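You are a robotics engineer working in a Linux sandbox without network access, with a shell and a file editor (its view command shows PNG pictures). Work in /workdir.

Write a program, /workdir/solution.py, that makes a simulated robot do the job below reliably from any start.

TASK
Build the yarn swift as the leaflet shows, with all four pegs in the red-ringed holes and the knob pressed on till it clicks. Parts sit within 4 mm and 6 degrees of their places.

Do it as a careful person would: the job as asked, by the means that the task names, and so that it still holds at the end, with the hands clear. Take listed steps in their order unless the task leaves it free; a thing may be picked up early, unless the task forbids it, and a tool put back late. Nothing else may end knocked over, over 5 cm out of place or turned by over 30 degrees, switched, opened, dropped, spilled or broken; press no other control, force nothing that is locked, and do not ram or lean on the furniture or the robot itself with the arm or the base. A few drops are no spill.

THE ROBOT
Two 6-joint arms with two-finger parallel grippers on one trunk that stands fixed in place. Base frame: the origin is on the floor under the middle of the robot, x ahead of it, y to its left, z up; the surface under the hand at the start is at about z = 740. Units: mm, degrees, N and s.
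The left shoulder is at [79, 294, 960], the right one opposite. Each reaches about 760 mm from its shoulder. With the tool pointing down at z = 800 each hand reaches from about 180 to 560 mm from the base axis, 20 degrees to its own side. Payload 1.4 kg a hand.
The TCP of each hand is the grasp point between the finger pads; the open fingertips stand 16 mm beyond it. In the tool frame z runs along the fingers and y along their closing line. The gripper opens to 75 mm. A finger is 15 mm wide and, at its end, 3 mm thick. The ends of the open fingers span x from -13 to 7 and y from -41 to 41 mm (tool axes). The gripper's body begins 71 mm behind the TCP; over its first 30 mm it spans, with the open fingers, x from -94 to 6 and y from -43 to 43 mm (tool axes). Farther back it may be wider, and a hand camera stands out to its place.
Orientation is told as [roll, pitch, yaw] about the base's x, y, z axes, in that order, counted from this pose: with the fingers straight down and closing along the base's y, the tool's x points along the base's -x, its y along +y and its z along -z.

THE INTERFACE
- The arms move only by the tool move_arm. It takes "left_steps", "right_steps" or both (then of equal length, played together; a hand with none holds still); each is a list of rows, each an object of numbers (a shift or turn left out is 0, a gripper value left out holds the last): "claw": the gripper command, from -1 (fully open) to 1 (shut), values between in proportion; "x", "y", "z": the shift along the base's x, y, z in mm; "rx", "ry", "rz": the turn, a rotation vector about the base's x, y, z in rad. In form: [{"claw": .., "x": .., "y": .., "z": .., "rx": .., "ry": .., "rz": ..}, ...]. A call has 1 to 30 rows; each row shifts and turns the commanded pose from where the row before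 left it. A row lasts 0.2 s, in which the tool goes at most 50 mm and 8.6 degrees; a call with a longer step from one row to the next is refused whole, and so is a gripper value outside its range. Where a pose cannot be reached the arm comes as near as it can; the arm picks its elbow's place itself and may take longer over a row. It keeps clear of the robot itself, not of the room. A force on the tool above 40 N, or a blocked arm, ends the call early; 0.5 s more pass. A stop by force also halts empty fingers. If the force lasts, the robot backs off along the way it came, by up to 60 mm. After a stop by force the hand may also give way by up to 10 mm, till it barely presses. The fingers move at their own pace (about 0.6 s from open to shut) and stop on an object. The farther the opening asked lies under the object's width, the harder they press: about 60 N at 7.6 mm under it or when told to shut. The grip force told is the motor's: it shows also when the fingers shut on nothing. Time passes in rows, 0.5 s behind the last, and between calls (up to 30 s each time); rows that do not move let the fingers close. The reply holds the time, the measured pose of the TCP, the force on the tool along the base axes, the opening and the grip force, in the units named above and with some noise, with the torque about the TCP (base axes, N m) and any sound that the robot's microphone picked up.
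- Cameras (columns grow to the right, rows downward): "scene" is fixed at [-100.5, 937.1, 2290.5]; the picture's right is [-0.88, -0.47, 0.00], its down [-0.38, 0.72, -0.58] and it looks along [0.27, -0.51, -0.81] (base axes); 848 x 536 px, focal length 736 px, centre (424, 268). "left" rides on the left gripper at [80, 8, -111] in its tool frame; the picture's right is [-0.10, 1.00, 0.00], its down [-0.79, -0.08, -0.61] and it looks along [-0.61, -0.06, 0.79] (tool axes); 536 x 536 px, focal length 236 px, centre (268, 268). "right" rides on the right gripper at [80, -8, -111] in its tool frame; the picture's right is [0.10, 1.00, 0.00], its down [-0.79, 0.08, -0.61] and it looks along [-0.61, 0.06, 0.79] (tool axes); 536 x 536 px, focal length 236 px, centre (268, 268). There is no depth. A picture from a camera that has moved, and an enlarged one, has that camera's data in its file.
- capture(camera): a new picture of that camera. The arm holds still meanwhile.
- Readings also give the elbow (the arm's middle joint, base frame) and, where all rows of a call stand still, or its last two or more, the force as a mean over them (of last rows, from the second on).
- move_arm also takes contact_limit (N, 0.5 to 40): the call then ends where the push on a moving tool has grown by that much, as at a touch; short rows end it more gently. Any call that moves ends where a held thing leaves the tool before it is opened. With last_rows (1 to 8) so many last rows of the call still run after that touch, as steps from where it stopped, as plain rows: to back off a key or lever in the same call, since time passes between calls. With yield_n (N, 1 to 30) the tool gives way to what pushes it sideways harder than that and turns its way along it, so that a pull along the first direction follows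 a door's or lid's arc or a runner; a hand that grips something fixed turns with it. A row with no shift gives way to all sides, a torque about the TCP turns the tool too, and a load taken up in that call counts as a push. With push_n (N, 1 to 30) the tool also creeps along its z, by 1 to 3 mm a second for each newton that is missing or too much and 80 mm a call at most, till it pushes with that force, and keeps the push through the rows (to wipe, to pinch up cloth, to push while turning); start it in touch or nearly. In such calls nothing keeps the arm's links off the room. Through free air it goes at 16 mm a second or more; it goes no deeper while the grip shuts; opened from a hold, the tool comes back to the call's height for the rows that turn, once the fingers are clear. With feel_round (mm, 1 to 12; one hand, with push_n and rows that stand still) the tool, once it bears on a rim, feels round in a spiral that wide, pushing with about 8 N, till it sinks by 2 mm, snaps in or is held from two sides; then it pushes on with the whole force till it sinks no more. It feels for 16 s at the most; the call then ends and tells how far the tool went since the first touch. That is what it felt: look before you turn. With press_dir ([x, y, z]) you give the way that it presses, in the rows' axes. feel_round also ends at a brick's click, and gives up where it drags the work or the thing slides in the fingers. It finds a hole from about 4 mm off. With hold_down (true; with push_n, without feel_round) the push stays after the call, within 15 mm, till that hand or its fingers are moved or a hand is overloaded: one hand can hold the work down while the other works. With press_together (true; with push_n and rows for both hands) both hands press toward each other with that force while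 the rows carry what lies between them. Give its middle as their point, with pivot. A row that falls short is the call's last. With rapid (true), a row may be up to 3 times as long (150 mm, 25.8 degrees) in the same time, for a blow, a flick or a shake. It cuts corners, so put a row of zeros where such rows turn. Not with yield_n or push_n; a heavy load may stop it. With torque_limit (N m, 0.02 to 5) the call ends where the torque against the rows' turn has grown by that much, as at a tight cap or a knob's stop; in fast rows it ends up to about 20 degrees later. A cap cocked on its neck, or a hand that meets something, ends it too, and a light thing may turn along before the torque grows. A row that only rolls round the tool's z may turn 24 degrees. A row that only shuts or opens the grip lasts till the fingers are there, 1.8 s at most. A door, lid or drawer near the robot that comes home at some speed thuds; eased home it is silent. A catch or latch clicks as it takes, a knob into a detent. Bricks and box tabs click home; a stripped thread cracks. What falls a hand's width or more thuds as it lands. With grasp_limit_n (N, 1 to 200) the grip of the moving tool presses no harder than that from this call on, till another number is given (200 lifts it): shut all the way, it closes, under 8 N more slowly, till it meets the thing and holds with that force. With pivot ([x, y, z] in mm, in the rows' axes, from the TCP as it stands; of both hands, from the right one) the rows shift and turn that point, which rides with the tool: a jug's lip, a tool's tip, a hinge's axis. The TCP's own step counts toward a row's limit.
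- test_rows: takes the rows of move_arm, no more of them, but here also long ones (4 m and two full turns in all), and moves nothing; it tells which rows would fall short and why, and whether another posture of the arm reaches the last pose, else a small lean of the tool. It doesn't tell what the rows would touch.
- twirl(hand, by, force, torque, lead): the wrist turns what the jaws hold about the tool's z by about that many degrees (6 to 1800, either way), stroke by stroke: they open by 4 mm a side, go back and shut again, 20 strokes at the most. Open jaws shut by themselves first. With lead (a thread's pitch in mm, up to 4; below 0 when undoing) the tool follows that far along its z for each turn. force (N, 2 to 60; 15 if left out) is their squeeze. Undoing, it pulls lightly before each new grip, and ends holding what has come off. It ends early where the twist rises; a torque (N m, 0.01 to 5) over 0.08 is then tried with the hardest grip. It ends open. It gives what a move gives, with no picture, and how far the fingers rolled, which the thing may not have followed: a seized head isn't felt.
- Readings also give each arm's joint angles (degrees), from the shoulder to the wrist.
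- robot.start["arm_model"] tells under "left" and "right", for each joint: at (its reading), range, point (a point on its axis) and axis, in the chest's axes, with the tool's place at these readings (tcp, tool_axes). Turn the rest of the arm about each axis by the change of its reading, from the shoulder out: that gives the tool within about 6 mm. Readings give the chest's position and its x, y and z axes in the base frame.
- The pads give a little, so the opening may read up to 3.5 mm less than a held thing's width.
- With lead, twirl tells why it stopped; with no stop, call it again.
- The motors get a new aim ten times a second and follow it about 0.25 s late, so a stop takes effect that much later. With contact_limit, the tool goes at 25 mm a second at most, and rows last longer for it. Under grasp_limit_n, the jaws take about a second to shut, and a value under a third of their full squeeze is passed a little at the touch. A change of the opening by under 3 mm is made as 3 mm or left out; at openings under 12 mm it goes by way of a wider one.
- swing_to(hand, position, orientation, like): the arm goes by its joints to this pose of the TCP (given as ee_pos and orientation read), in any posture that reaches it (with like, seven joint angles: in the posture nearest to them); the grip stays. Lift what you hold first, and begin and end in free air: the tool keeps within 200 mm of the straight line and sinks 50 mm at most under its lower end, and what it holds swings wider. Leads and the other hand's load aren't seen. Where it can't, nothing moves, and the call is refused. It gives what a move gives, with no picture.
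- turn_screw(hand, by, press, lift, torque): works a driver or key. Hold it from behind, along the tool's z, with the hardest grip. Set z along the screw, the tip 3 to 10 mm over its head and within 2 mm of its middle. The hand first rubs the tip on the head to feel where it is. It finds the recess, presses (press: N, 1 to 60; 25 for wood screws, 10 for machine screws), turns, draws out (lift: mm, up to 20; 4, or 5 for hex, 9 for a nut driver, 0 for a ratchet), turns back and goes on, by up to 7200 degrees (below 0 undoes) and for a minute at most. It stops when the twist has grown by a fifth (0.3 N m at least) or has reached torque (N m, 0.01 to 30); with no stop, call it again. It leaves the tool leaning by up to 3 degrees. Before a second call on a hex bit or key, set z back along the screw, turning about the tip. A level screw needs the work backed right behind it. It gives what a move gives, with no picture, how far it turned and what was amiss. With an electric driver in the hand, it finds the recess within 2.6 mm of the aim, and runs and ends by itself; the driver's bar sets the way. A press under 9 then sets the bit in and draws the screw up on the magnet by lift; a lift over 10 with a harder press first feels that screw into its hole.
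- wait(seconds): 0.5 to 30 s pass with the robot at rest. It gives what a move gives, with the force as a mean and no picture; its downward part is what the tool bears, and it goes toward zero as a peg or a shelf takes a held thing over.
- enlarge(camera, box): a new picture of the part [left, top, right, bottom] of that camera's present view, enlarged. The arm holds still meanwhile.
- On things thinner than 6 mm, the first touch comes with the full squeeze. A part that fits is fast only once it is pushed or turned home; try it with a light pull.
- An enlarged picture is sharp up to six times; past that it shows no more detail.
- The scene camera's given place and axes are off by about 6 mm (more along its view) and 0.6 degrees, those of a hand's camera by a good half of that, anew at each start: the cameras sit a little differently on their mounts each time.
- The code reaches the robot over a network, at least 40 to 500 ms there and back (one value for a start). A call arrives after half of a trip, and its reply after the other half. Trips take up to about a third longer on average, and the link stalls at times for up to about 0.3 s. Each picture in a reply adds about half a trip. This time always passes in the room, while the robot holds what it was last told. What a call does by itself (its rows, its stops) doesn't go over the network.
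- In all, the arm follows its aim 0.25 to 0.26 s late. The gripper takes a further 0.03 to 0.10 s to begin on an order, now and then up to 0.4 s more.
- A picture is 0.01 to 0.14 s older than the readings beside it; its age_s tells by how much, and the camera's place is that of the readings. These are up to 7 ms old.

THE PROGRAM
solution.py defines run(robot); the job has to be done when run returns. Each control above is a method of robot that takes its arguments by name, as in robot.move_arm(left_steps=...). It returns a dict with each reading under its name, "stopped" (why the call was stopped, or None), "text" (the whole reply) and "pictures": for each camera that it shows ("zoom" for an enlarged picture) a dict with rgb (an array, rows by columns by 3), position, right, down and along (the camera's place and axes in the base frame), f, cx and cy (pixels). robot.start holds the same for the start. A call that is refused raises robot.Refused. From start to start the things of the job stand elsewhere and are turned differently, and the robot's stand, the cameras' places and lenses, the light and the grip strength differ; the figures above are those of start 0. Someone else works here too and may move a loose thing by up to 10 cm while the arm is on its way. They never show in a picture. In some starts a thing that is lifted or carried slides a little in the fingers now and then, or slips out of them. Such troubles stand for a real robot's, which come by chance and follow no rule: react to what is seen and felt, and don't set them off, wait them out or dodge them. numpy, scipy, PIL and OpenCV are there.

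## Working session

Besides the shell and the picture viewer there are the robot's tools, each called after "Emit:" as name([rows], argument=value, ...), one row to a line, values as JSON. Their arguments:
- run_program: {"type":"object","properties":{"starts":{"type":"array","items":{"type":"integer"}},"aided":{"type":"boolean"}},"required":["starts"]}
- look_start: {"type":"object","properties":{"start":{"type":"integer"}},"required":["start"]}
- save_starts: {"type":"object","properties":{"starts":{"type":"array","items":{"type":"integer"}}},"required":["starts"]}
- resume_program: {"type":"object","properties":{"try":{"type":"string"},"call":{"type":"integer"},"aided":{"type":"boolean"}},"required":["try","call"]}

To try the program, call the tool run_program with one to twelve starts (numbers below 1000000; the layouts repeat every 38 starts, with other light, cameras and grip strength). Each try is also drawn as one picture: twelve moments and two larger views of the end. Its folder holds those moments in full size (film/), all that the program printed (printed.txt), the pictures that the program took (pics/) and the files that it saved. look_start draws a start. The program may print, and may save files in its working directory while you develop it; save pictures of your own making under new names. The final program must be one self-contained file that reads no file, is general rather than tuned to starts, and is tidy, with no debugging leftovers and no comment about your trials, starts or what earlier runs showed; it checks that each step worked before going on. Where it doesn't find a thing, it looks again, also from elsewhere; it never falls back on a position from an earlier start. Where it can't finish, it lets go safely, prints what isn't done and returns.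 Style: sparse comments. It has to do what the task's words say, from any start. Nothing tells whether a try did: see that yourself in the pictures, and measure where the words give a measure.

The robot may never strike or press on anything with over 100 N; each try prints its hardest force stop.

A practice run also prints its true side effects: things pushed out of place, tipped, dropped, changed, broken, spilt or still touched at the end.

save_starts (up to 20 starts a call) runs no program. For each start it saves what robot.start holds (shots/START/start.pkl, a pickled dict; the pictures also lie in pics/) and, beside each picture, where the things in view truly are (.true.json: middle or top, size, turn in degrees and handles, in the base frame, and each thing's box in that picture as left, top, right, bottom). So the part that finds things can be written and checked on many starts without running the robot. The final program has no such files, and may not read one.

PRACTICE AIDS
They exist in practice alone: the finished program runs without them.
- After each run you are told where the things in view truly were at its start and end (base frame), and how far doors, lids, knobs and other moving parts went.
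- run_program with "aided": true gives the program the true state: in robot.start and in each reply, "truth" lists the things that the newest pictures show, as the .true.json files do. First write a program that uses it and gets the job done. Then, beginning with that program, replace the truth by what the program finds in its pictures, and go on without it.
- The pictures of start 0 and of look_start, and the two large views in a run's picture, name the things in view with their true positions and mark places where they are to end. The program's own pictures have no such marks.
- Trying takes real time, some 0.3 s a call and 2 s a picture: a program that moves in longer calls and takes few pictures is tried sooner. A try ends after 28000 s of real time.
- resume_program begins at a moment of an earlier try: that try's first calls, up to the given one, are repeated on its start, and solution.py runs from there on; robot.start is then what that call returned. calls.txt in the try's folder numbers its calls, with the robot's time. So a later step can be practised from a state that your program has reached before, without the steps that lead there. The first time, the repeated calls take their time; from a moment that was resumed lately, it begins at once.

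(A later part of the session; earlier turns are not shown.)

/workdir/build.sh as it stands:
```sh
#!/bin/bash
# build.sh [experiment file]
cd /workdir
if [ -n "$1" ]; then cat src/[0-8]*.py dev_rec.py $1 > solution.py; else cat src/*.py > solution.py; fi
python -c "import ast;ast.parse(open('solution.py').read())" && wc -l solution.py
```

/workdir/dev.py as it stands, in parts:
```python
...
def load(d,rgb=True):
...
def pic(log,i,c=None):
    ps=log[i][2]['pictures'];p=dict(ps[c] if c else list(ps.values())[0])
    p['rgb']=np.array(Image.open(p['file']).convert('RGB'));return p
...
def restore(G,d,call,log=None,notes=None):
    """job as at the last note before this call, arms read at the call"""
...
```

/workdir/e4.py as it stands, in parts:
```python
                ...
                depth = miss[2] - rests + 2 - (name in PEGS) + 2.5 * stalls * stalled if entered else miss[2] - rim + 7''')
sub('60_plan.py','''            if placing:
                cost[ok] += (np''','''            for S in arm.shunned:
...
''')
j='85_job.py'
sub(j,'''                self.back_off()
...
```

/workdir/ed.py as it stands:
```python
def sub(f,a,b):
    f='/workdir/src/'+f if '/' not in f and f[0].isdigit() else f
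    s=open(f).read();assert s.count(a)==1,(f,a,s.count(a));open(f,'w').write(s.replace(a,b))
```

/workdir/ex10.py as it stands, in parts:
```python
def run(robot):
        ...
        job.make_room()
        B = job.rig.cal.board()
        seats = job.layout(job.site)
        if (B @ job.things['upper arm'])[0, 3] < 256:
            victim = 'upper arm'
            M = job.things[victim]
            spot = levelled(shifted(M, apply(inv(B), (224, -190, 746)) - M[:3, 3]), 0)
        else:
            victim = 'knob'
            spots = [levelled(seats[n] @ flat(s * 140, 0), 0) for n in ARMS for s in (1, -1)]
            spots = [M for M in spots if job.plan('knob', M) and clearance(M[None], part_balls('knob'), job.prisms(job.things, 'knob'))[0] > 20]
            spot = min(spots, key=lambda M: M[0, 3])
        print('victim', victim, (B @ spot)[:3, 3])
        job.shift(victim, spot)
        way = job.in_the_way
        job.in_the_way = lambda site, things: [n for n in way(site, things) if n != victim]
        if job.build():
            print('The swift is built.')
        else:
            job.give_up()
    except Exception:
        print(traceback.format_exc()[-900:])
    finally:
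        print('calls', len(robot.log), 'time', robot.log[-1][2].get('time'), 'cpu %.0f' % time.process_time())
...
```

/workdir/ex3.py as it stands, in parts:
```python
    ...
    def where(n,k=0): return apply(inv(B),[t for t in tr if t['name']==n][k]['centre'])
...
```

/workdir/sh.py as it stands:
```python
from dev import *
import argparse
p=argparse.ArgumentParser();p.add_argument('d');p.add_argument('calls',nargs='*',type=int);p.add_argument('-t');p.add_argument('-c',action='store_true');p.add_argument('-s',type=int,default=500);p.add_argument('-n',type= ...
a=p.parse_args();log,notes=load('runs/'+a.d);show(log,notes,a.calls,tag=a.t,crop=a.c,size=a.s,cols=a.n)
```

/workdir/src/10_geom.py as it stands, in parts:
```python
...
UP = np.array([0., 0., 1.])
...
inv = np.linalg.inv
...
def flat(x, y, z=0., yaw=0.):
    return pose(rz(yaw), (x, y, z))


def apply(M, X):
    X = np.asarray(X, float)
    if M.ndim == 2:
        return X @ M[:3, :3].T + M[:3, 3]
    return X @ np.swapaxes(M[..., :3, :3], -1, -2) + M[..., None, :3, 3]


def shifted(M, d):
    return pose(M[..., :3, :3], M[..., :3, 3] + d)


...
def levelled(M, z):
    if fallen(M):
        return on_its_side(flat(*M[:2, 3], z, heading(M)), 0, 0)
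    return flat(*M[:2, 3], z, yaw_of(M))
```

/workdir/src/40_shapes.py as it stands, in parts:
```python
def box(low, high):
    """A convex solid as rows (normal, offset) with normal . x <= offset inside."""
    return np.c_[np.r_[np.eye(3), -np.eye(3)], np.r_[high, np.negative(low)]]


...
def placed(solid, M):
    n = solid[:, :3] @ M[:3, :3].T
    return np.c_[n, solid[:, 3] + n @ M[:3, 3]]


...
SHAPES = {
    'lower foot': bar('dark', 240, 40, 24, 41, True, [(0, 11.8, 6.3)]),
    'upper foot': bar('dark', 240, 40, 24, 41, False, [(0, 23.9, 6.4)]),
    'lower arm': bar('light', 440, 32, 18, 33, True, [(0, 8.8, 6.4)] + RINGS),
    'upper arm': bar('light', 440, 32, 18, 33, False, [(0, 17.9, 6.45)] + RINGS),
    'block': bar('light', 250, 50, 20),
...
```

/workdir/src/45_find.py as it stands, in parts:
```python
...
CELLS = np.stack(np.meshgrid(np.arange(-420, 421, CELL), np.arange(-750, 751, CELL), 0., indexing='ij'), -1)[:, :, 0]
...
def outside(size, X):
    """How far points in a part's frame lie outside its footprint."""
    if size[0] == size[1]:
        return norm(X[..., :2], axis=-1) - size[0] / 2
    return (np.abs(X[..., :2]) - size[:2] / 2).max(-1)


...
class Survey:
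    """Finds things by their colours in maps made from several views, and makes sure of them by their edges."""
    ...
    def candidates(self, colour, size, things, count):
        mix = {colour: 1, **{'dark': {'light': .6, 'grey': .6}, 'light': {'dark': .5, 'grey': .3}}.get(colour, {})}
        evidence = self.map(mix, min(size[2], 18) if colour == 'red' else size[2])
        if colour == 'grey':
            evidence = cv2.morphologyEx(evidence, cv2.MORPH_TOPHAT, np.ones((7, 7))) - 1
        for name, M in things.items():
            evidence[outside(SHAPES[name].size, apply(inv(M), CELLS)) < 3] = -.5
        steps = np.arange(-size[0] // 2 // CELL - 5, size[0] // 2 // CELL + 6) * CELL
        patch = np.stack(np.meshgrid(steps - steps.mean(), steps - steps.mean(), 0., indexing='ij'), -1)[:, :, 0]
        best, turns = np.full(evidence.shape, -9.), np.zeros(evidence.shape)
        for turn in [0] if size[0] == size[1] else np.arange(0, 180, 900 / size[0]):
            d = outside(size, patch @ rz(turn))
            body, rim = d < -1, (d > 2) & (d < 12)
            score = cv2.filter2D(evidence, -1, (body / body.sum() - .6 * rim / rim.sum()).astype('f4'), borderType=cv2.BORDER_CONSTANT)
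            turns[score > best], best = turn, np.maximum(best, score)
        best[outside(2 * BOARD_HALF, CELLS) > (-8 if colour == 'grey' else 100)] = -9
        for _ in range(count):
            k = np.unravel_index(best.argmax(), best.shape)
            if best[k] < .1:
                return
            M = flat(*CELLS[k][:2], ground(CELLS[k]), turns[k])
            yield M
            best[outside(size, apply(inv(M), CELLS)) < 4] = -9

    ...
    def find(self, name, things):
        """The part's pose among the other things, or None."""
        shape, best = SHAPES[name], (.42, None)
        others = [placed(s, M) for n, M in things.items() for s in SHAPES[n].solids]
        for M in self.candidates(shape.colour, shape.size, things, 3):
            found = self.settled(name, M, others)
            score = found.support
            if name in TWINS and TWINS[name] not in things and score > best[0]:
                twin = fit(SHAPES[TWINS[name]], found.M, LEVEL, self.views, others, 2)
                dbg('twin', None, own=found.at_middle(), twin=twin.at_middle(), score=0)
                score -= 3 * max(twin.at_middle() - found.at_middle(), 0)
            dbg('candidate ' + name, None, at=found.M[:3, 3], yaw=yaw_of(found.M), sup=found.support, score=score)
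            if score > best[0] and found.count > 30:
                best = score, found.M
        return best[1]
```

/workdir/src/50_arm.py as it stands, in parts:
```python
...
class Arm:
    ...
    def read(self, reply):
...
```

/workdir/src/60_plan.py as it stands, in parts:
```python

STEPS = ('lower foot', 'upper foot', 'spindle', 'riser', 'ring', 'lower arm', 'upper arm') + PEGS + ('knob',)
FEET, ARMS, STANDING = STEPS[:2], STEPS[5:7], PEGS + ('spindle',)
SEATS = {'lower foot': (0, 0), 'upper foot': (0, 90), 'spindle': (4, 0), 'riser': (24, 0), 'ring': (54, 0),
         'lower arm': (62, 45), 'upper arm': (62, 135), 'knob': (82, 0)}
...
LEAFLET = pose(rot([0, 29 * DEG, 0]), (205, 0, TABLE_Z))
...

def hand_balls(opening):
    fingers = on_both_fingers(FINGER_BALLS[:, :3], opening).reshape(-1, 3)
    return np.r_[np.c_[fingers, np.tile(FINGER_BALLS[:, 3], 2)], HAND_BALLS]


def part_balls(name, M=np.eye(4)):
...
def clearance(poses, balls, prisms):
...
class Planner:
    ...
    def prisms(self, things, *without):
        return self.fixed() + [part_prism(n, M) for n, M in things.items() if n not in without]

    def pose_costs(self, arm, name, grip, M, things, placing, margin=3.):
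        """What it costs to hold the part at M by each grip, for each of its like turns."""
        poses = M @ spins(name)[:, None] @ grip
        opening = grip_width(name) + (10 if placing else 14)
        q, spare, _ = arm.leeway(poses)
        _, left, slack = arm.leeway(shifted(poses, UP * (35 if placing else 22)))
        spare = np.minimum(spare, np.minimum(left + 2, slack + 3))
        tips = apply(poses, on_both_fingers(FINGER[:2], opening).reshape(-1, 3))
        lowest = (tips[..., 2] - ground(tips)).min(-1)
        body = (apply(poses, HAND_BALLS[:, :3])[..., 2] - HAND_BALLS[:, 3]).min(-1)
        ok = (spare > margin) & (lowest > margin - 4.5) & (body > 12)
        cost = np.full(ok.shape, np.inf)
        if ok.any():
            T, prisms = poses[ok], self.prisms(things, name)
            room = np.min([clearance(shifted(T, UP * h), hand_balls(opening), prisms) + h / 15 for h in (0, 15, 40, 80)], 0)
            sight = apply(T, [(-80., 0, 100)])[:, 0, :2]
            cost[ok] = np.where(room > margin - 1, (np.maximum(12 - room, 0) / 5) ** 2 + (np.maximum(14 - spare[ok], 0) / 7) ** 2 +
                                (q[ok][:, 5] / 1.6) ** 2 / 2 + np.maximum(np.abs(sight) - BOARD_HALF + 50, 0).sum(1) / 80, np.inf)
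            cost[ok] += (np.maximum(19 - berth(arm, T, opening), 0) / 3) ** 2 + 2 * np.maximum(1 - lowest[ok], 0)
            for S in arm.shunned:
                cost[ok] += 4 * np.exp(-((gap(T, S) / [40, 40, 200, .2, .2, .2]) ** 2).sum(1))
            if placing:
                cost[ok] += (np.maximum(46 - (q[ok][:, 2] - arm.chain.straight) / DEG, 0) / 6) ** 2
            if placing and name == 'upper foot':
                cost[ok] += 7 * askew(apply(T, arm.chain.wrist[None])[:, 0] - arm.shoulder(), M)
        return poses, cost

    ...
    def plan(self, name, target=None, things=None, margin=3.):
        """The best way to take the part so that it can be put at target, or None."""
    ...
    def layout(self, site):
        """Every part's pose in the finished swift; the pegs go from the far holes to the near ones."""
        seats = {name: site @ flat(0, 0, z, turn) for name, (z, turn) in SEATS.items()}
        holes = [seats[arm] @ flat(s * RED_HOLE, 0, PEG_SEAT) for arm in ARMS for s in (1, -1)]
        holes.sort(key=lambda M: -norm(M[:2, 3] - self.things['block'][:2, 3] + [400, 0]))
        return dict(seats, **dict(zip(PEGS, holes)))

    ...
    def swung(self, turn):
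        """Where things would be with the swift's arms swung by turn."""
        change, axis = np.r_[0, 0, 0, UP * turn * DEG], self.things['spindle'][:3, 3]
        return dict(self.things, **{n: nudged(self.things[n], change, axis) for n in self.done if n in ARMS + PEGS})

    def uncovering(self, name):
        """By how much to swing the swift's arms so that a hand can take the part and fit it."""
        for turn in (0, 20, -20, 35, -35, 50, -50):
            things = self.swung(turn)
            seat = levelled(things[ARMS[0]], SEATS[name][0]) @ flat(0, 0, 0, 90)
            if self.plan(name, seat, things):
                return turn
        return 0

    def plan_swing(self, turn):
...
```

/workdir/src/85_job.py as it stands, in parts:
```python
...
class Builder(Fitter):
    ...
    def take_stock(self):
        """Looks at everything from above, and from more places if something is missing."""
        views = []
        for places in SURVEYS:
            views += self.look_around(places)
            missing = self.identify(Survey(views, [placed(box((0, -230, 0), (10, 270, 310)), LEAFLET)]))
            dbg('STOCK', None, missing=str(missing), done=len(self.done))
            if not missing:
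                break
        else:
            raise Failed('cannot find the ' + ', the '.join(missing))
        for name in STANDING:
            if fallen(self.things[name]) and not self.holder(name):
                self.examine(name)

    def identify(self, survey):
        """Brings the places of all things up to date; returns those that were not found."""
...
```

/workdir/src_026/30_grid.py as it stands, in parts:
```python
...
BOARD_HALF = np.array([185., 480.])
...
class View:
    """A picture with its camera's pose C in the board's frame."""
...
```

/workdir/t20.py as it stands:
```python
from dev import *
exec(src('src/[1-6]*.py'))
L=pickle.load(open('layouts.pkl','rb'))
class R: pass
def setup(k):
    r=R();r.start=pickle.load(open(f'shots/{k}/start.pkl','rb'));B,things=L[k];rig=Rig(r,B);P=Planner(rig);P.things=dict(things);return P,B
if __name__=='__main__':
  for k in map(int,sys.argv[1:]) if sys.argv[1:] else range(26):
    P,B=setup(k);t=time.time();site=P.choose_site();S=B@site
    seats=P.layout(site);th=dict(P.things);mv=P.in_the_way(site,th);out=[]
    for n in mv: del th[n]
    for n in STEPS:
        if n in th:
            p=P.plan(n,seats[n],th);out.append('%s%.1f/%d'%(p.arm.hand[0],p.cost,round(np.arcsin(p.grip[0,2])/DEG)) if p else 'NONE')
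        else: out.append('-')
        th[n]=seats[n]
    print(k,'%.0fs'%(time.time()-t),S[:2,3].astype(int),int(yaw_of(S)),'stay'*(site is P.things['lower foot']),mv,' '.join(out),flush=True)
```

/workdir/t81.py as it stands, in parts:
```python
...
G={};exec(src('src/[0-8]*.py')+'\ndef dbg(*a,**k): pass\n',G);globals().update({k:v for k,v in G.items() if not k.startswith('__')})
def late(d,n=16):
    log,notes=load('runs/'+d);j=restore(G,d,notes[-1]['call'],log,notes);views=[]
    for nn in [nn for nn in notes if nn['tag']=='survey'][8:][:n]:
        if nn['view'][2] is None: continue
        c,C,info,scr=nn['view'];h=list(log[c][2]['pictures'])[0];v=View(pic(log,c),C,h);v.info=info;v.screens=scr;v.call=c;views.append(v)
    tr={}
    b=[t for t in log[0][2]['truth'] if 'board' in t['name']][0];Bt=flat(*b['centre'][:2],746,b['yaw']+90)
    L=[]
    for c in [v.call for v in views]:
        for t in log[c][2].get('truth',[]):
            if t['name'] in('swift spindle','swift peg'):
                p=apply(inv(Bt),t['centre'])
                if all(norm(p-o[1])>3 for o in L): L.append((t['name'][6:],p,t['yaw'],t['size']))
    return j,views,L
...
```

```bash
cd /workdir && for s in 1 3 11; do echo "== $s"; awk '/on purpose/{f=1} f' runs/028_start$s/dbg.txt | grep -E "examine|take|loose|at grip|gripped|held|TROUBLE|SITE|TRIAL|DEPTH|built" | sed -E 's/-?0\.00\b/0/g' | cut -c1-112 | head -24; done
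```

```text
== 1
109 TROUBLE e=dropped on purpose
136 examine spindle v136 sup 0.61/207 moved=[-0.43 -0.20 0.03 0.01 -0.04 0.13] other=0.58
136 SITE at=[-46.50 -46.65] yaw=93.68 moves=['spindle']
136 take spindle hand=right cost=5.55 roll=0
139 loose spindle v139 sup 0.55/233 moved=[-0.16 -0.03 0.01 0 -0.02 0.02]
142 loose spindle v142 sup 0.69/246 moved=[-0.20 -0.02 0.06 0 -0.02 0.01]
142 at grip miss=[-0.34 0.68 -0.52 -0.05 0.13 0.10]
144 gripped v144 sup 0.68/185 moved=[0.21 0.23 0.02 0.16 -0.94 -0.08] grip=[-19.10 0.07 10.49]
149 held spindle v149 sup 0.67/197 moved=[0.02 -0.04 0.14 -0.02 -2.87 0.50]
154 loose spindle v154 sup 0.53/229 moved=[3.27 -1.30 -0.01 0.02 0 0.10]
154 take spindle hand=right cost=4.08 roll=0
158 loose spindle v158 sup 0.56/282 moved=[-1.59 0.07 -0.06 0.05 0 0.18]
162 loose spindle v162 sup 0.73/286 moved=[0.19 0.40 -0.12 0.04 0 -0.08]
162 at grip miss=[-0.48 2.60 -0.63 -0.57 -0.02 0.22]
164 gripped v164 sup 0.69/178 moved=[0.44 0.56 -0.06 0.37 0 -0.65] grip=[-46.79 -0.89 47.57]
167 TRIAL spindle 
169 held spindle v169 sup 0.73/192 moved=[-0.09 0.60 0.01 -0.23 0.07 -0.31]
171 held spindle v171 sup 0.72/192 moved=[0.04 0.07 0.07 -0.03 0.06 -0.04]
173 held spindle v173 sup 0.73/164 moved=[-0.21 0.10 2.81 0.01 0.82 0.02]
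173 DEPTH spindle rim=20 miss=[1.88 -1.03 12.43 -0.45 -1.14 0.18] own=[2.09 0.47]
175 held spindle v175 sup 0.71/155 moved=[-0.02 0.06 0.01 -0.03 -0.01 -0.04]
175 DEPTH spindle rim=20 miss=[1.40 -1.11 1.83 -0.51 -0.47 0.24] own=[1.78 0.09]
179 built spindle v179 sup 0.75/143 miss=[0.11 -0.33 -0.49 -0.30 -0.15 0]
== 3
119 TROUBLE e=dropped on purpose
146 examine spindle v146 sup 0.50/168 moved=[-0.73 0.13 0.02 -0.02 0 0.22] other=0.43
146 SITE at=[-65.34 -89.95] yaw=54.45 moves=['spindle', 'lower arm']
146 take spindle hand=right cost=3.38 roll=0
149 loose spindle v149 sup 0.55/245 moved=[0.07 0.22 -0.02 -0.03 0 0.10]
152 loose spindle v152 sup 0.71/230 moved=[-0.15 0.79 0.01 -0.08 -0.01 -0.06]
152 at grip miss=[-1.38 -2.03 0.64 0.24 0.11 -0.12]
154 gripped v154 sup 0.70/105 moved=[-0.81 -0.94 0.01 -0.57 -0.10 0.54] grip=[-53.42 0.23 28.57]
159 held spindle v159 sup 0.61/170 moved=[-0.23 -0.06 0.07 0.07 0.59 0.22]
164 loose spindle v164 sup 0.51/262 moved=[0.44 0.11 0.02 0.01 0.01 0.27]
164 take lower arm hand=left cost=0.68 roll=0
168 loose lower arm v168 sup 0.81/530 moved=[-0.08 0.18 0.04 0 0 0]
171 loose lower arm v171 sup 0.82/906 moved=[0 0.03 0.07 0.01 0.01 0]
171 at grip miss=[0.66 -1.52 0.68 0.16 0 -0.01]
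173 gripped v173 sup 0.82/327 moved=[-0.94 -0.01 0.06 0.03 0.18 -0.11] grip=[32.42 0.18 18.46]
178 held lower arm v178 sup 0.82/324 moved=[0.08 -0.16 -0.09 -0.03 0 0]
183 loose lower arm v183 sup 0.81/508 moved=[-0.54 0.01 0.05 -0.03 0.01 -0.02]
183 take spindle hand=right cost=5.00 roll=0
188 loose spindle v188 sup 0.09/292 moved=[-0.65 2.14 -0.01 -0.02 -0.01 1.22]
188 TROUBLE e=the spindle is not where it was
215 examine spindle v215 sup 0.59/177 moved=[-1.26 0.57 0.01 -0.01 0 -0.17] other=0.53
215 SITE at=[-65.35 -89.94] yaw=54.45 moves=[]
215 take spindle hand=right cost=6.72 roll=0
218 loose spindle v218 sup 0.52/282 moved=[0 0 -0.03 -0.02 -0.01 -0.12]
== 11
116 TROUBLE e=dropped on purpose
143 examine spindle v143 sup 0.67/195 moved=[-0.46 0.24 0.05 0.06 -0.05 0.63] other=0.60
143 SITE at=[5.75 4.68] yaw=104.91 moves=[]
143 take spindle hand=right cost=4.46 roll=0
146 loose spindle v146 sup 0.71/287 moved=[0.10 -0.08 -0.07 0.03 -0.02 -0.01]
151 loose spindle v151 sup 0.70/575 moved=[0.02 0.15 -0.13 0.06 -0.05 0.04]
151 at grip miss=[2.50 2.92 -2.61 -0.30 0.70 0.26]
154 loose spindle v154 sup 0.70/576 moved=[-0.16 -0.09 -0.10 0.05 -0.05 0.04]
154 at grip miss=[2.33 2.71 -2.48 -0.36 0.73 0.51]
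156 gripped v156 sup 0.70/174 moved=[6.76 0.38 0.09 0.44 -0.37 -0.52] grip=[-48.57 -0.31 48.62]
159 TRIAL spindle 
161 held spindle v161 sup 0.72/191 moved=[-0.13 0.50 -0.09 -0.17 -0.03 -0.23]
163 held spindle v163 sup 0.73/189 moved=[-0.05 0.04 0.01 -0.02 0 -0.02]
171 held spindle v171 sup 0.71/190 moved=[0.09 0 0.03 0 0.06 0]
174 held spindle v174 sup 0.72/191 moved=[-0.04 0 0.02 0 -0.03 0]
176 held spindle v176 sup 0.70/169 moved=[0.13 -0.05 0.02 0.02 0.09 0.02]
176 DEPTH spindle rim=20 miss=[0.90 0.17 11.40 0.72 -0.10 -0.30] own=[0.51 0.76]
178 held spindle v178 sup 0.72/151 moved=[-0.17 0.06 0.02 -0.02 -0.09 -0.02]
178 DEPTH spindle rim=20 miss=[1.14 0.06 -1.22 -0.02 -0.10 0.08] own=[0.76 0.85]
182 built spindle v182 sup 0.74/189 miss=[1.00 0.24 -0.73 -0.05 0.06 0]
```

```bash
cd /workdir && grep -c SWING runs/02[1-5]*/dbg.txt | grep -v ':0'; python - <<'E'
s=open('ex10.py').read()
a=s.index("        if (B @");b=s.index("        print('victim'")
s=s[:a]+'''        victim = 'knob'
        spots = [levelled(seats[n] @ flat(s * r, 0), 0) for n in ARMS for s in (1, -1) for r in (110, 130, 150, 175)]
        spots = [M for M in spots if (np.abs(M[:2, 3]) < BOARD_HALF - 25).all() and job.plan('knob', M) and
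                 clearance(M[None], part_balls('knob'), job.prisms(dict(job.things, **{n: seats[n] for n in FEET}), 'knob'))[0] > 25]
        final = dict(job.things, **{n: M for n, M in seats.items() if n != 'knob'})
        spots = [M for M in spots if not job.plan('knob', seats['knob'], dict(final, knob=M))] or spots
        spot = spots[0]
'''+s[b:]
open('ex10.py','w').write(s)
E
./build.sh ex10.py
```

```text
2278 solution.py
```

Emit:
run_program(starts=[7,114,12])

```text
start 7: the program ran to its end; ended at 1061 s after 656 calls; force stops 0; side effects: none; picture: runs/029_start7/film.png
truly, at the start (base frame, mm): lower swift foot middle [322.0, -169.0, 758.0], turned -100.0 degrees; upper swift foot middle [443.0, 253.0, 758.0], turned -96.0 degrees; swift spindle middle [501.0, -330.0, 795.0], turned -90.0 degrees; swift riser middle [584.0, 369.0, 761.0], turned 116.0 degrees; bearing ring middle [548.0, 116.0, 750.0], turned 149.0 degrees; lower swift arm middle [351.0, 218.0, 755.0], turned -90.0 degrees; upper swift arm middle [421.0, -177.0, 755.0], turned -86.0 degrees; swift peg middle [501.0, -230.0, 805.0], turned -90.0 degrees; swift peg middle [501.0, -280.0, 805.0], turned -90.0 degrees; swift peg middle [501.0, -380.0, 805.0], turned -90.0 degrees; swift peg middle [501.0, -430.0, 805.0], turned -90.0 degrees; swift knob middle [410.0, 77.0, 757.0], turned 0.0 degrees; peg block middle [501.0, -330.0, 756.0], turned -90.0 degrees; blue project board middle [481.0, -20.0, 743.0], turned -90.0 degrees
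truly, at the end (base frame, mm): lower swift foot middle [384.0, -78.0, 758.0], turned 155.0 degrees; upper swift foot middle [383.0, -78.0, 758.0], turned 65.0 degrees; swift riser middle [383.0, -79.0, 785.0], turned 124.0 degrees; lower swift arm middle [382.0, -79.0, 817.0], turned -158.0 degrees; upper swift arm middle [382.0, -79.0, 817.0], turned -69.0 degrees; swift peg middle [526.0, -20.0, 865.0], turned -38.0 degrees; swift peg middle [327.0, 66.0, 865.0], turned -39.0 degrees; swift peg middle [437.0, -224.0, 865.0], turned -69.0 degrees; swift peg middle [239.0, -138.0, 865.0], turned -83.0 degrees; swift knob middle [382.0, -79.0, 840.0], turned 19.0 degrees; peg block middle [500.0, -330.0, 756.0], turned -90.0 degrees
victim knob [487.74693567 -41.87435742 746.65712403]
Trouble: the knob is not where it was
Trouble: the knob is not where it was
Trouble: the knob is not where it was
The swift is built.
calls 657 time 1060.6 cpu 134

start 114: the program ran to its end; ended at 1776 s after 852 calls; force stops 0; side effects: none; picture: runs/029_start114/film.png
truly, at the start (base frame, mm): lower swift foot middle [579.0, 205.0, 758.0], turned -80.0 degrees; upper swift foot middle [419.0, 321.0, 758.0], turned 93.0 degrees; swift spindle middle [501.0, -280.0, 795.0], turned -90.0 degrees; swift riser middle [500.0, 428.0, 761.0], turned -109.0 degrees; bearing ring middle [293.0, 317.0, 749.0], turned 81.0 degrees; lower swift arm middle [351.0, 268.0, 755.0], turned -90.0 degrees; upper swift arm middle [414.0, -361.0, 755.0], turned 84.0 degrees; swift peg middle [501.0, -180.0, 805.0], turned -90.0 degrees; swift peg middle [501.0, -230.0, 805.0], turned -90.0 degrees; swift peg middle [501.0, -330.0, 805.0], turned -90.0 degrees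; swift peg middle [501.0, -380.0, 805.0], turned -90.0 degrees; swift knob middle [494.0, 233.0, 757.0], turned -174.0 degrees; peg block middle [501.0, -280.0, 756.0], turned -90.0 degrees
truly, at the end (base frame, mm): lower swift foot middle [394.0, -41.0, 758.0], turned -32.0 degrees; upper swift foot middle [394.0, -41.0, 758.0], turned 59.0 degrees; swift spindle middle [394.0, -40.0, 795.0], turned -66.0 degrees; swift riser middle [394.0, -40.0, 785.0], turned -167.0 degrees; lower swift arm middle [393.0, -39.0, 817.0], turned 34.0 degrees; upper swift arm middle [393.0, -39.0, 817.0], turned 123.0 degrees; swift peg middle [522.0, 48.0, 865.0], turned -12.0 degrees; swift peg middle [310.0, 91.0, 865.0], turned -27.0 degrees; swift peg middle [477.0, -170.0, 865.0], turned -116.0 degrees; swift peg middle [265.0, -126.0, 865.0], turned -68.0 degrees; peg block middle [501.0, -280.0, 756.0], turned -90.0 degrees
victim knob [505.80754742 -12.28907533 744.80681397]
Trouble: the ring is not where it was
Trouble: the knob is not where it was
Trouble: the knob is not where it was
Trouble: cannot find the knob
Trouble: cannot find the knob
Trouble: cannot find the knob
Trouble: cannot find the knob
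Trouble: cannot find the knob
Trouble: cannot find the knob
Trouble: cannot find the knob
Trouble: cannot find the knob
Trouble: cannot find the knob
Not done: knob
calls 853 time 1776.4 cpu 316

start 12: the program ran to its end; ended at 1241 s after 600 calls; force stops 0; side effects: none; picture: runs/029_start12/film.png
truly, at the start (base frame, mm): lower swift foot middle [477.0, 8.0, 758.0], turned 8.0 degrees; upper swift foot middle [376.0, 340.0, 758.0], turned -90.0 degrees; swift spindle middle [451.0, -280.0, 795.0], turned -90.0 degrees; swift riser middle [503.0, 308.0, 761.0], turned -40.0 degrees; bearing ring middle [536.0, 150.0, 750.0], turned 77.0 degrees; lower swift arm middle [255.0, 334.0, 755.0], turned 87.0 degrees; upper swift arm middle [325.0, -272.0, 755.0], turned -103.0 degrees; swift peg middle [451.0, -180.0, 805.0], turned -90.0 degrees; swift peg middle [451.0, -230.0, 805.0], turned -90.0 degrees; swift peg middle [451.0, -330.0, 805.0], turned -90.0 degrees; swift peg middle [451.0, -380.0, 805.0], turned -90.0 degrees; swift knob middle [485.0, 486.0, 757.0], turned -110.0 degrees; blue project board middle [431.0, 30.0, 743.0], turned -90.0 degrees; peg block middle [451.0, -280.0, 756.0], turned -90.0 degrees
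truly, at the end (base frame, mm): lower swift foot middle [403.0, 88.0, 758.0], turned -16.0 degrees; upper swift foot middle [403.0, 88.0, 758.0], turned -106.0 degrees; swift spindle middle [404.0, 88.0, 795.0], turned -50.0 degrees; swift riser middle [404.0, 88.0, 785.0], turned -114.0 degrees; bearing ring middle [404.0, 89.0, 804.0], turned 106.0 degrees; lower swift arm middle [404.0, 89.0, 817.0], turned 30.0 degrees; upper swift arm middle [404.0, 89.0, 817.0], turned 121.0 degrees; swift peg middle [538.0, 167.0, 865.0], turned -119.0 degrees; swift peg middle [323.0, 220.0, 865.0], turned -44.0 degrees; swift peg middle [485.0, -44.0, 865.0], turned -45.0 degrees; swift peg middle [270.0, 11.0, 865.0], turned -15.0 degrees; swift knob middle [404.0, 88.0, 840.0], turned -94.0 degrees; peg block middle [451.0, -280.0, 756.0], turned -90.0 degrees
victim knob [304.54106466  26.05985547 747.88506737]
Trouble: the knob is not where it was
Trouble: the knob is not where it was
The swift is built.
calls 601 time 1241.0 cpu 126
```

```bash
cd /workdir && for s in 7 114 12; do echo "== $s"; awk '/built peg 4/{f=1} f' runs/029_start$s/dbg.txt | grep -E "SWING|skew|take|loose|TROUBLE|SITE|still knob|candidate|built knob|find arm" | sed -E 's/-?0\.00\b/0/g' | cut -c1-112 | head -26; done
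```

```text
== 7
418 SWING turn=20 hand=right name=upper arm x=-205.00
426 skew skew=2.54
429 skew skew=21.43
431 skew skew=22.45
433 take knob hand=right cost=2.28 roll=0
437 loose knob v437 sup 0.26/45 moved=[5.10 -5.53 0 0 0 0]
437 TROUBLE e=the knob is not where it was
463 find arm sup 0.73/1916 moved=[0.06 -0.22 -0.29 0.14 0.50 -1.74]
463 find arm sup 0.76/2188 moved=[-0.27 0.28 0.19 -0.43 -0.25 1.70]
463 still knob sup 0.79/87 
463 SITE at=[-97.30 -58.51] yaw=-25.58 moves=[]
463 take knob hand=right cost=2.22 roll=0
467 loose knob v467 sup 0/0 moved=[0 0 0 0 0 0]
467 TROUBLE e=the knob is not where it was
493 find arm sup 0.77/1904 moved=[0.03 -0.03 0.11 -0.10 -0.06 0.03]
493 find arm sup 0.76/2195 moved=[0 -0.03 -0.08 0.03 0.14 0.01]
493 still knob sup 0.78/85 
493 SITE at=[-97.22 -58.54] yaw=-25.54 moves=[]
493 take knob hand=right cost=3.89 roll=0
497 loose knob v497 sup 0/0 moved=[0 0 0 0 0 0]
497 TROUBLE e=the knob is not where it was
523 find arm sup 0.77/1883 moved=[-0.04 -0.02 -0.07 0.01 -0.02 -0.04]
523 find arm sup 0.76/2192 moved=[0.05 0.02 0 0.04 -0.07 -0.01]
523 still knob sup 0.79/89 
523 SITE at=[-97.38 -58.44] yaw=-25.53 moves=[]
523 take knob hand=right cost=5.60 roll=0
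== 114
428 SWING turn=20 hand=right name=upper arm x=-205.00
436 skew skew=0.10
439 skew skew=19.69
441 take knob hand=right cost=8.08 roll=0
445 loose knob v445 sup 0.52/99 moved=[0.25 -0.19 0 0 0 0]
448 loose knob v448 sup 0.42/147 moved=[0.04 -0.02 0.01 0 0 0]
448 TROUBLE e=the knob is not where it was
474 find arm sup 0.76/2084 moved=[0.44 -0.03 0.09 0.93 0.14 -1.49]
474 find arm sup 0.80/2059 moved=[-0.24 0.35 -0.06 -0.31 -0.91 1.50]
474 still knob sup 0.82/100 
474 SITE at=[-83.40 -69.81] yaw=149.73 moves=[]
474 take knob hand=right cost=7.30 roll=0
478 loose knob v478 sup 0.69/73 moved=[0.39 -0.16 -0.01 0 0 0]
481 loose knob v481 sup 0.69/96 moved=[-2.80 -1.65 0.16 -8.45 17.18 -1.09]
484 loose knob v484 sup 0.75/18 moved=[-2.72 0.74 1.40 0.43 -0.91 0]
484 TROUBLE e=the knob is not where it was
510 find arm sup 0.76/2074 moved=[-2.56 1.63 0.06 0.03 0.06 2.15]
510 find arm sup 0.78/2065 moved=[-0.03 -0.05 -0.12 0.04 -0.22 -2.83]
510 still knob sup 0.30/92 
510 candidate knob at=[-258.99 323.89 -6.00] yaw=0 sup=0.28 score=0.28
510 candidate knob at=[-284.68 -296.37 -6.00] yaw=0 sup=0.48 score=0.48
510 candidate knob at=[-282.82 -317.99 -6.00] yaw=0 sup=0.37 score=0.37
528 find arm sup 0.78/3496 moved=[0.03 -0.22 -0.06 -0.44 -0.39 0.04]
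528 find arm sup 0.79/3393 moved=[-0.01 0.23 -0.10 0.51 0.22 -0.04]
528 candidate knob at=[-262.62 327.57 -5.99] yaw=0 sup=0.27 score=0.27
528 candidate knob at=[-255.91 -378.25 -6.00] yaw=0 sup=0.29 score=0.29
== 12
418 SWING turn=20 hand=right name=lower arm x=-110
426 skew skew=0.64
429 skew skew=17.61
431 skew skew=18.88
434 take knob hand=right cost=5.89 roll=0
438 loose knob v438 sup 0.38/88 moved=[0.11 0.16 0 -0.01 -0.01 0]
438 TROUBLE e=the knob is not where it was
465 find arm sup 0.76/2142 moved=[0.39 -0.14 0.24 -0.29 -0.43 -1.74]
465 find arm sup 0.71/2044 moved=[-0.24 -0.63 -0.45 0.33 -1.10 -1.41]
465 still knob sup 0.80/78 
465 SITE at=[-28.36 57.99] yaw=-15.84 moves=[]
465 take knob hand=right cost=5.56 roll=0
469 loose knob v469 sup 0.72/58 moved=[1.94 -1.96 1.96 -8.61 -6.32 0.67]
469 TROUBLE e=the knob is not where it was
496 find arm sup 0.77/2109 moved=[0.02 0.08 0.04 0.04 0.06 -0.01]
496 find arm sup 0.77/1873 moved=[0.06 -0.02 -0.01 -0.01 -0.12 0.01]
496 still knob sup 0.79/80 
496 SITE at=[-28.39 57.98] yaw=-15.83 moves=[]
496 take knob hand=left cost=4.86 roll=0
499 loose knob v499 sup 0.78/128 moved=[-0.21 0.45 -0.96 3.59 2.64 0]
502 loose knob v502 sup 0.78/254 moved=[-0.33 0.38 0.01 -0.02 -0.02 0]
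505 loose knob v505 sup 0.79/251 moved=[-0.05 0.03 0.04 -0.03 -0.03 0]
529 built knob v529 sup 0.77/129 miss=[0.68 -0.07 0.86 0.33 1.55 0]
529 SWING turn=-18.37 hand=right name=lower arm x=-110
538 skew skew=21.47
541 skew skew=2.94
```

```bash
cd /workdir && python sh.py 029_start114 445 448 481 484 507 509 -s 400 -n 3
```

```text
(no output)
```

View /workdir/pics/a.png

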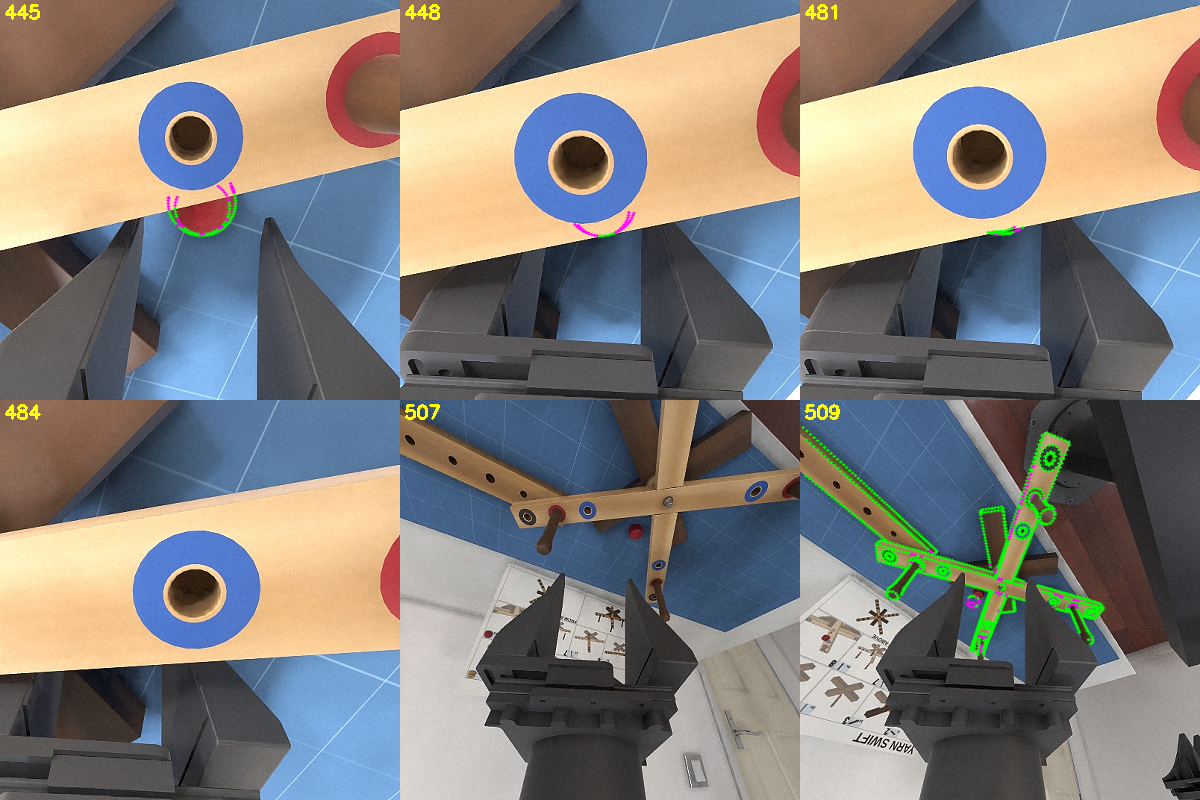

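```bash
cd /workdir && python - <<'E'
from ed import sub
sub('60_plan.py','''

def hand_balls(opening):''','''
SIGHT_BALLS = np.linspace((70, 0, -96, 3), (18, 0, -22, 10), 6)


def hand_balls(opening):''')
sub('60_plan.py','''            if placing:
                cost[ok] += (np.maximum(46''','''            if not placing:
                cost[ok] += np.clip(-np.minimum(*[clearance(shifted(T, UP * h), SIGHT_BALLS, prisms) for h in (0, 20)]), 0, 12)
            else:
                cost[ok] += (np.maximum(46''')
sub('60_plan.py','''        for turn in (0, 20, -20, 35, -35, 50, -50):
            things = self.swung(turn)
            seat = levelled(things[ARMS[0]], SEATS[name][0]) @ flat(0, 0, 0, 90)
            if self.plan(name, seat, things):
                return turn
        return 0
''','''        costs = {}
        for turn in (0, 20, -20, 35, -35, 48, -48):
            things = self.swung(turn)
            plan = self.plan(name, levelled(things[ARMS[0]], SEATS[name][0]) @ flat(0, 0, 0, 90), things)
            costs[turn] = plan.cost + 8 * (turn != 0) + abs(turn) / 15 if plan else np.inf
            if costs[turn] < 9:
                break
        return min(costs, key=costs.get)
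''')
sub('45_find.py','''            evidence[outside(SHAPES[name].size, apply(inv(M), CELLS)) < 3] = -.5
''','''            if M[2, 3] < size[2] + 8:
                evidence[outside(SHAPES[name].size, apply(inv(M), CELLS)) < 3] = -.5
''')
sub('45_find.py','''        best[outside(2 * BOARD_HALF, CELLS) > (-8 if colour == 'grey' else 100)] = -9
''','''        beyond = outside(2 * BOARD_HALF, CELLS)
        best = np.where(beyond > (-8 if colour == 'grey' else 100), -9, best - np.clip(beyond / 100, 0, .7))
''')
sub('45_find.py',"for M in self.candidates(shape.colour, shape.size, things, 3):","for M in self.candidates(shape.colour, shape.size, things, 3 + 2 * shape.round):")
sub('45_find.py',"""                best = score, found.M
""","""                best = score, found.M
            if shape.round and best[0] > .7:
                break
""")
sub('85_job.py',"""            missing = self.identify(Survey(views, [placed(box((0, -230, 0), (10, 270, 310)), LEAFLET)]))
""","""            walls = [placed(box((0, -230, 0), (10, 270, 310)), LEAFLET)]
            walls += [placed(solid, self.things[n]) for n in ARMS if n in self.done for solid in SHAPES[n].solids]
            missing = self.identify(Survey(views, walls))
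""")
E
cat > t89.py <<'E'
from t81 import *
d='029_start114';log,notes=load('runs/'+d);j=restore(G,d,511,log,notes);views=[]
for nn in notes:
    if nn['tag']=='survey' and 484<nn['call']<510 and nn['view'][2] is not None:
        c,C,info,scr=nn['view'];v=View(pic(log,c),C,list(log[c][2]['pictures'])[0]);v.screens=scr;views.append(v)
G['dbg']=lambda tag,v=None,f=None,**k: print(tag,{a:np.round(b,2) for a,b in k.items()})
walls=[placed(box((0,-230,0),(10,270,310)),LEAFLET)]+[placed(s,j.things[n]) for n in ARMS for s in SHAPES[n].solids]
print(Survey(views,walls).find('knob',j.things)[:3,3])
for d,c in (('029_start114',428),('029_start7',418),('029_start12',418)):
    j=restore(G,d,c);t=j.uncovering('knob');print(d,t,[(k,(lambda p:p and round(p.cost,1))(j.plan('knob',j.layout(j.things['lower foot'])['knob'],j.swung(k)))) for k in (0,20,-20,35,-35,48,-48)])
E
python t89.py; sed -n 1,30p t21.py
```

```text
candidate knob {'at': array([ -2.54, -53.23,  -0.01]), 'yaw': np.float64(0.0), 'sup': np.float64(0.84), 'score': np.float64(0.84)}
[ -2.54 -53.23  -0.01]
029_start114 -35 [(0, None), (20, None), (-20, None), (35, np.float64(9.9)), (-35, np.float64(3.8)), (48, np.float64(5.2)), (-48, np.float64(8.1))]
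029_start7 -48 [(0, None), (20, np.float64(10.0)), (-20, None), (35, np.float64(3.7)), (-35, np.float64(3.6)), (48, np.float64(3.1)), (-48, np.float64(2.1))]
029_start12 0 [(0, None), (20, None), (-20, None), (35, None), (-35, None), (48, None), (-48, None)]
from t20 import *
for k in map(int,sys.argv[1:]) if sys.argv[1:] else range(26):
    P,B=setup(k);t0=time.time();site,moves=P.choose_site();seats=P.layout(site);out=['%s %d'%((B@site)[:2,3].astype(int),yaw_of(site))]
    park={h:inv(B)@tool_pose((250,s*500,965),s*35) for h,s in zip(HANDS,(1,-1))}
    def go(a,T,tag):
        r=P.route(a,T);a.q=r[2][-1];zs=a.tool(np.concatenate(r))[:,2,3];return int(zs.max())
    for h,a in P.rig.arms.items(): a.q=a.joints(park[h])
    def carry(n,M):
        p=P.plan(n,M)
        if not p: out.append('NOPLAN '+n);P.things[n]=M;return
        p.grip=inv(P.things[n]@rolled(n,p.roll))@p.pick
        if p.roll: out.append('roll%d'%p.roll)
        a=p.arm;a.opening=grip_width(n)+14
        try:
            go(a,shifted(p.pick,UP*50),'');a.q=a.joints(shifted(p.pick,UP*25));a.holds,a.grip=n,inv(p.grip);a.opening-=14
            poses,c=P.pose_costs(a,n,p.grip[None],M,P.things,True,-2);T=poses[c[:,0].argmin(),0]
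            top=max(94-M[2,3],0) if n in('riser','ring')+ARMS else 25
            z=go(a,shifted(T,UP*(top+30)),'');out.append(f'{a.hand[0]}{p.cost:.0f}')
            a.holds=None;P.things[n]=M;a.q=a.joints(shifted(T,UP*60));a.opening+=14;go(a,park[a.hand],'')
        except Failed as e: out.append(f'{n}:{e}');a.holds=None;P.things[n]=M;a.q=a.joints(park[a.hand])
    for n,M in moves: out.append(n+'>');carry(n,M)
    out.append('|')
    for n in STEPS:
        if n!='lower foot': carry(n,seats[n])
        P.done.append(n)
    a,n,g=P.plan_swing(6);out.append('sw %s %d'%(a.hand[0],g[0,3]))
    print(k,'%.0fs'%(time.time()-t0),' '.join(out),flush=True)
```

```bash
cd /workdir && sed -i "s/('029_start114',428),('029_start7',418),('029_start12',418)/('029_start114',429),('029_start7',419),('029_start12',419)/; s/round(p.cost,1)/float(round(p.cost,1))/" t89.py && python t89.py | tail -3; (python t21.py 0 1 2 3 4 5 6 7 8 9 10 11 12 > o1.txt &  python t21.py 13 14 15 16 17 18 19 20 21 22 23 24 25 > o2.txt; wait; cat o1.txt o2.txt | cut -c1-150)
```

```text
029_start114 -35 [(0, None), (20, 16.2), (-20, 6.9), (35, 8.9), (-35, 3.7), (48, 4.7), (-48, 7.2)]
029_start7 -48 [(0, None), (20, 10.3), (-20, None), (35, 3.5), (-35, 3.6), (48, 3.0), (-48, 1.9)]
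029_start12 -35 [(0, None), (20, 12.8), (-20, 4.1), (35, 3.0), (-35, 2.1), (48, 1.9), (-48, 2.1)]
0 33s [400 -40] 150 lower foot> l2 | l2 r0 l4 l4 l2 r1 r2 r1 r0 r0 l2 sw r -84
1 33s [385 -20] 94 lower foot> r3 | l8 r0 l4 l6 l1 r1 r2 r0 r0 r0 l2 sw l -84
2 37s [400 -60] 114 knob> l0 lower foot> r1 | l3 r0 l4 l4 r1 r0 r2 r2 r0 r0 l2 sw r -84
3 44s [415 -60] 145 upper arm> r1 lower foot> l2 | l4 r0 l5 l4 l2 r1 r2 r1 r0 r0 l3 sw r -84
4 39s [415 -60] 99 lower foot> l3 | l8 r0 l5 l5 l1 r1 r2 r1 r0 r0 l2 sw r -84
5 37s [415 -20] 125 upper arm> r0 lower foot> r1 | l2 r0 l5 l4 r1 r1 r2 r3 r0 r0 l2 sw r -84
6 26s [430 100] 79 knob> l0 lower foot> l1 | l6 r1 l5 l4 l0 l3 l2 l2 r2 r0 l2 sw l -84
7 56s [385 -80] 155 upper arm> r1 lower foot> r0 | l4 r0 l5 l4 l2 r1 r2 r0 r0 r0 r2 sw r -84
8 36s [370  80] 94 lower foot> l0 | l8 r0 l4 l4 l0 r2 l1 r1 r1 r0 l2 sw l -84
9 47s [400   0] 150 ring> l0 upper arm> roll17 r7 lower foot> l1 | l4 r0 l4 l4 l1 r2 l2 r2 r0 r0 l2 sw r -84
10 47s [400 -40] 109 lower foot> r0 | l4 r0 l4 l5 l1 r1 r2 r2 r0 r0 l2 sw r -84
11 41s [400 -40] 109 knob> l0 lower foot> r1 | l4 r0 l4 l4 l1 r1 r2 r2 r0 r0 l2 sw r -84
12 42s [400   0] 109 lower foot> l2 | l5 r0 l4 l4 l1 r1 l3 r2 r0 r0 l2 sw l 84
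13 32s [445  40] 59 ring> l0 lower foot> r2 | l3 r1 l4 l4 l1 l2 l4 r5 r0 r0 l3 sw l -84
14 41s [400 -40] 150 upper arm> r1 knob> l0 lower foot> r5 | l2 r0 l4 l6 l2 r1 r2 r1 r0 r0 l2 sw r -84
15 32s [400 -80] 19 lower foot> r1 | r4 r0 l5 l4 l1 r1 r2 r2 r0 r0 r2 sw r 85
16 44s [385  40] 155 upper arm> r0 knob> l0 lower foot> l1 | roll9 l7 r0 l4 l4 l0 r1 l2 r3 r0 r0 l2 sw r -84
17 36s [415 -20] 119 lower arm> l1 lower foot> r1 | l3 r0 l4 l6 l2 r1 r2 r2 r0 r0 l3 sw r -84
18 35s [400 -40] 150 upper arm> r1 lower foot> l1 | l2 r0 l4 l6 l2 r1 r2 r1 r0 r0 l2 sw r -84
19 26s [400  20] 135 upper arm> r2 lower foot> l1 | l4 r0 l4 l5 l1 r1 l3 r2 r0 r0 l2 sw l 85
20 33s [400  80] 79 knob> l2 lower foot> l0 | l5 r1 l4 l4 l0 r2 l2 r2 r1 r0 l2 sw l -84
21 49s [400 -40] 150 upper arm> r1 lower foot> l1 | l2 r0 l5 l4 l2 r1 r2 r1 r0 r0 l2 sw r -84
22 68s [ 415 -100] 49 upper arm> r1 lower foot> r2 | roll9 l8 r0 l5 l4 l3 r1 r2 r1 r0 r0 l2 sw r -84
23 51s [385 -20] 99 lower foot> r0 | l7 r0 l4 l4 roll-17 l7 r1 r2 r1 r0 r0 l2 sw l 84
24 43s [400 -20] 150 lower foot> r0 | l2 r0 l4 l4 l1 r1 r4 r1 r0 r0 l2 sw r 84
25 44s [400 -20] 160 lower foot> r0 | l5 r0 l4 r5 l1 r1 r4 r1 r0 r0 l2 sw r 84
```

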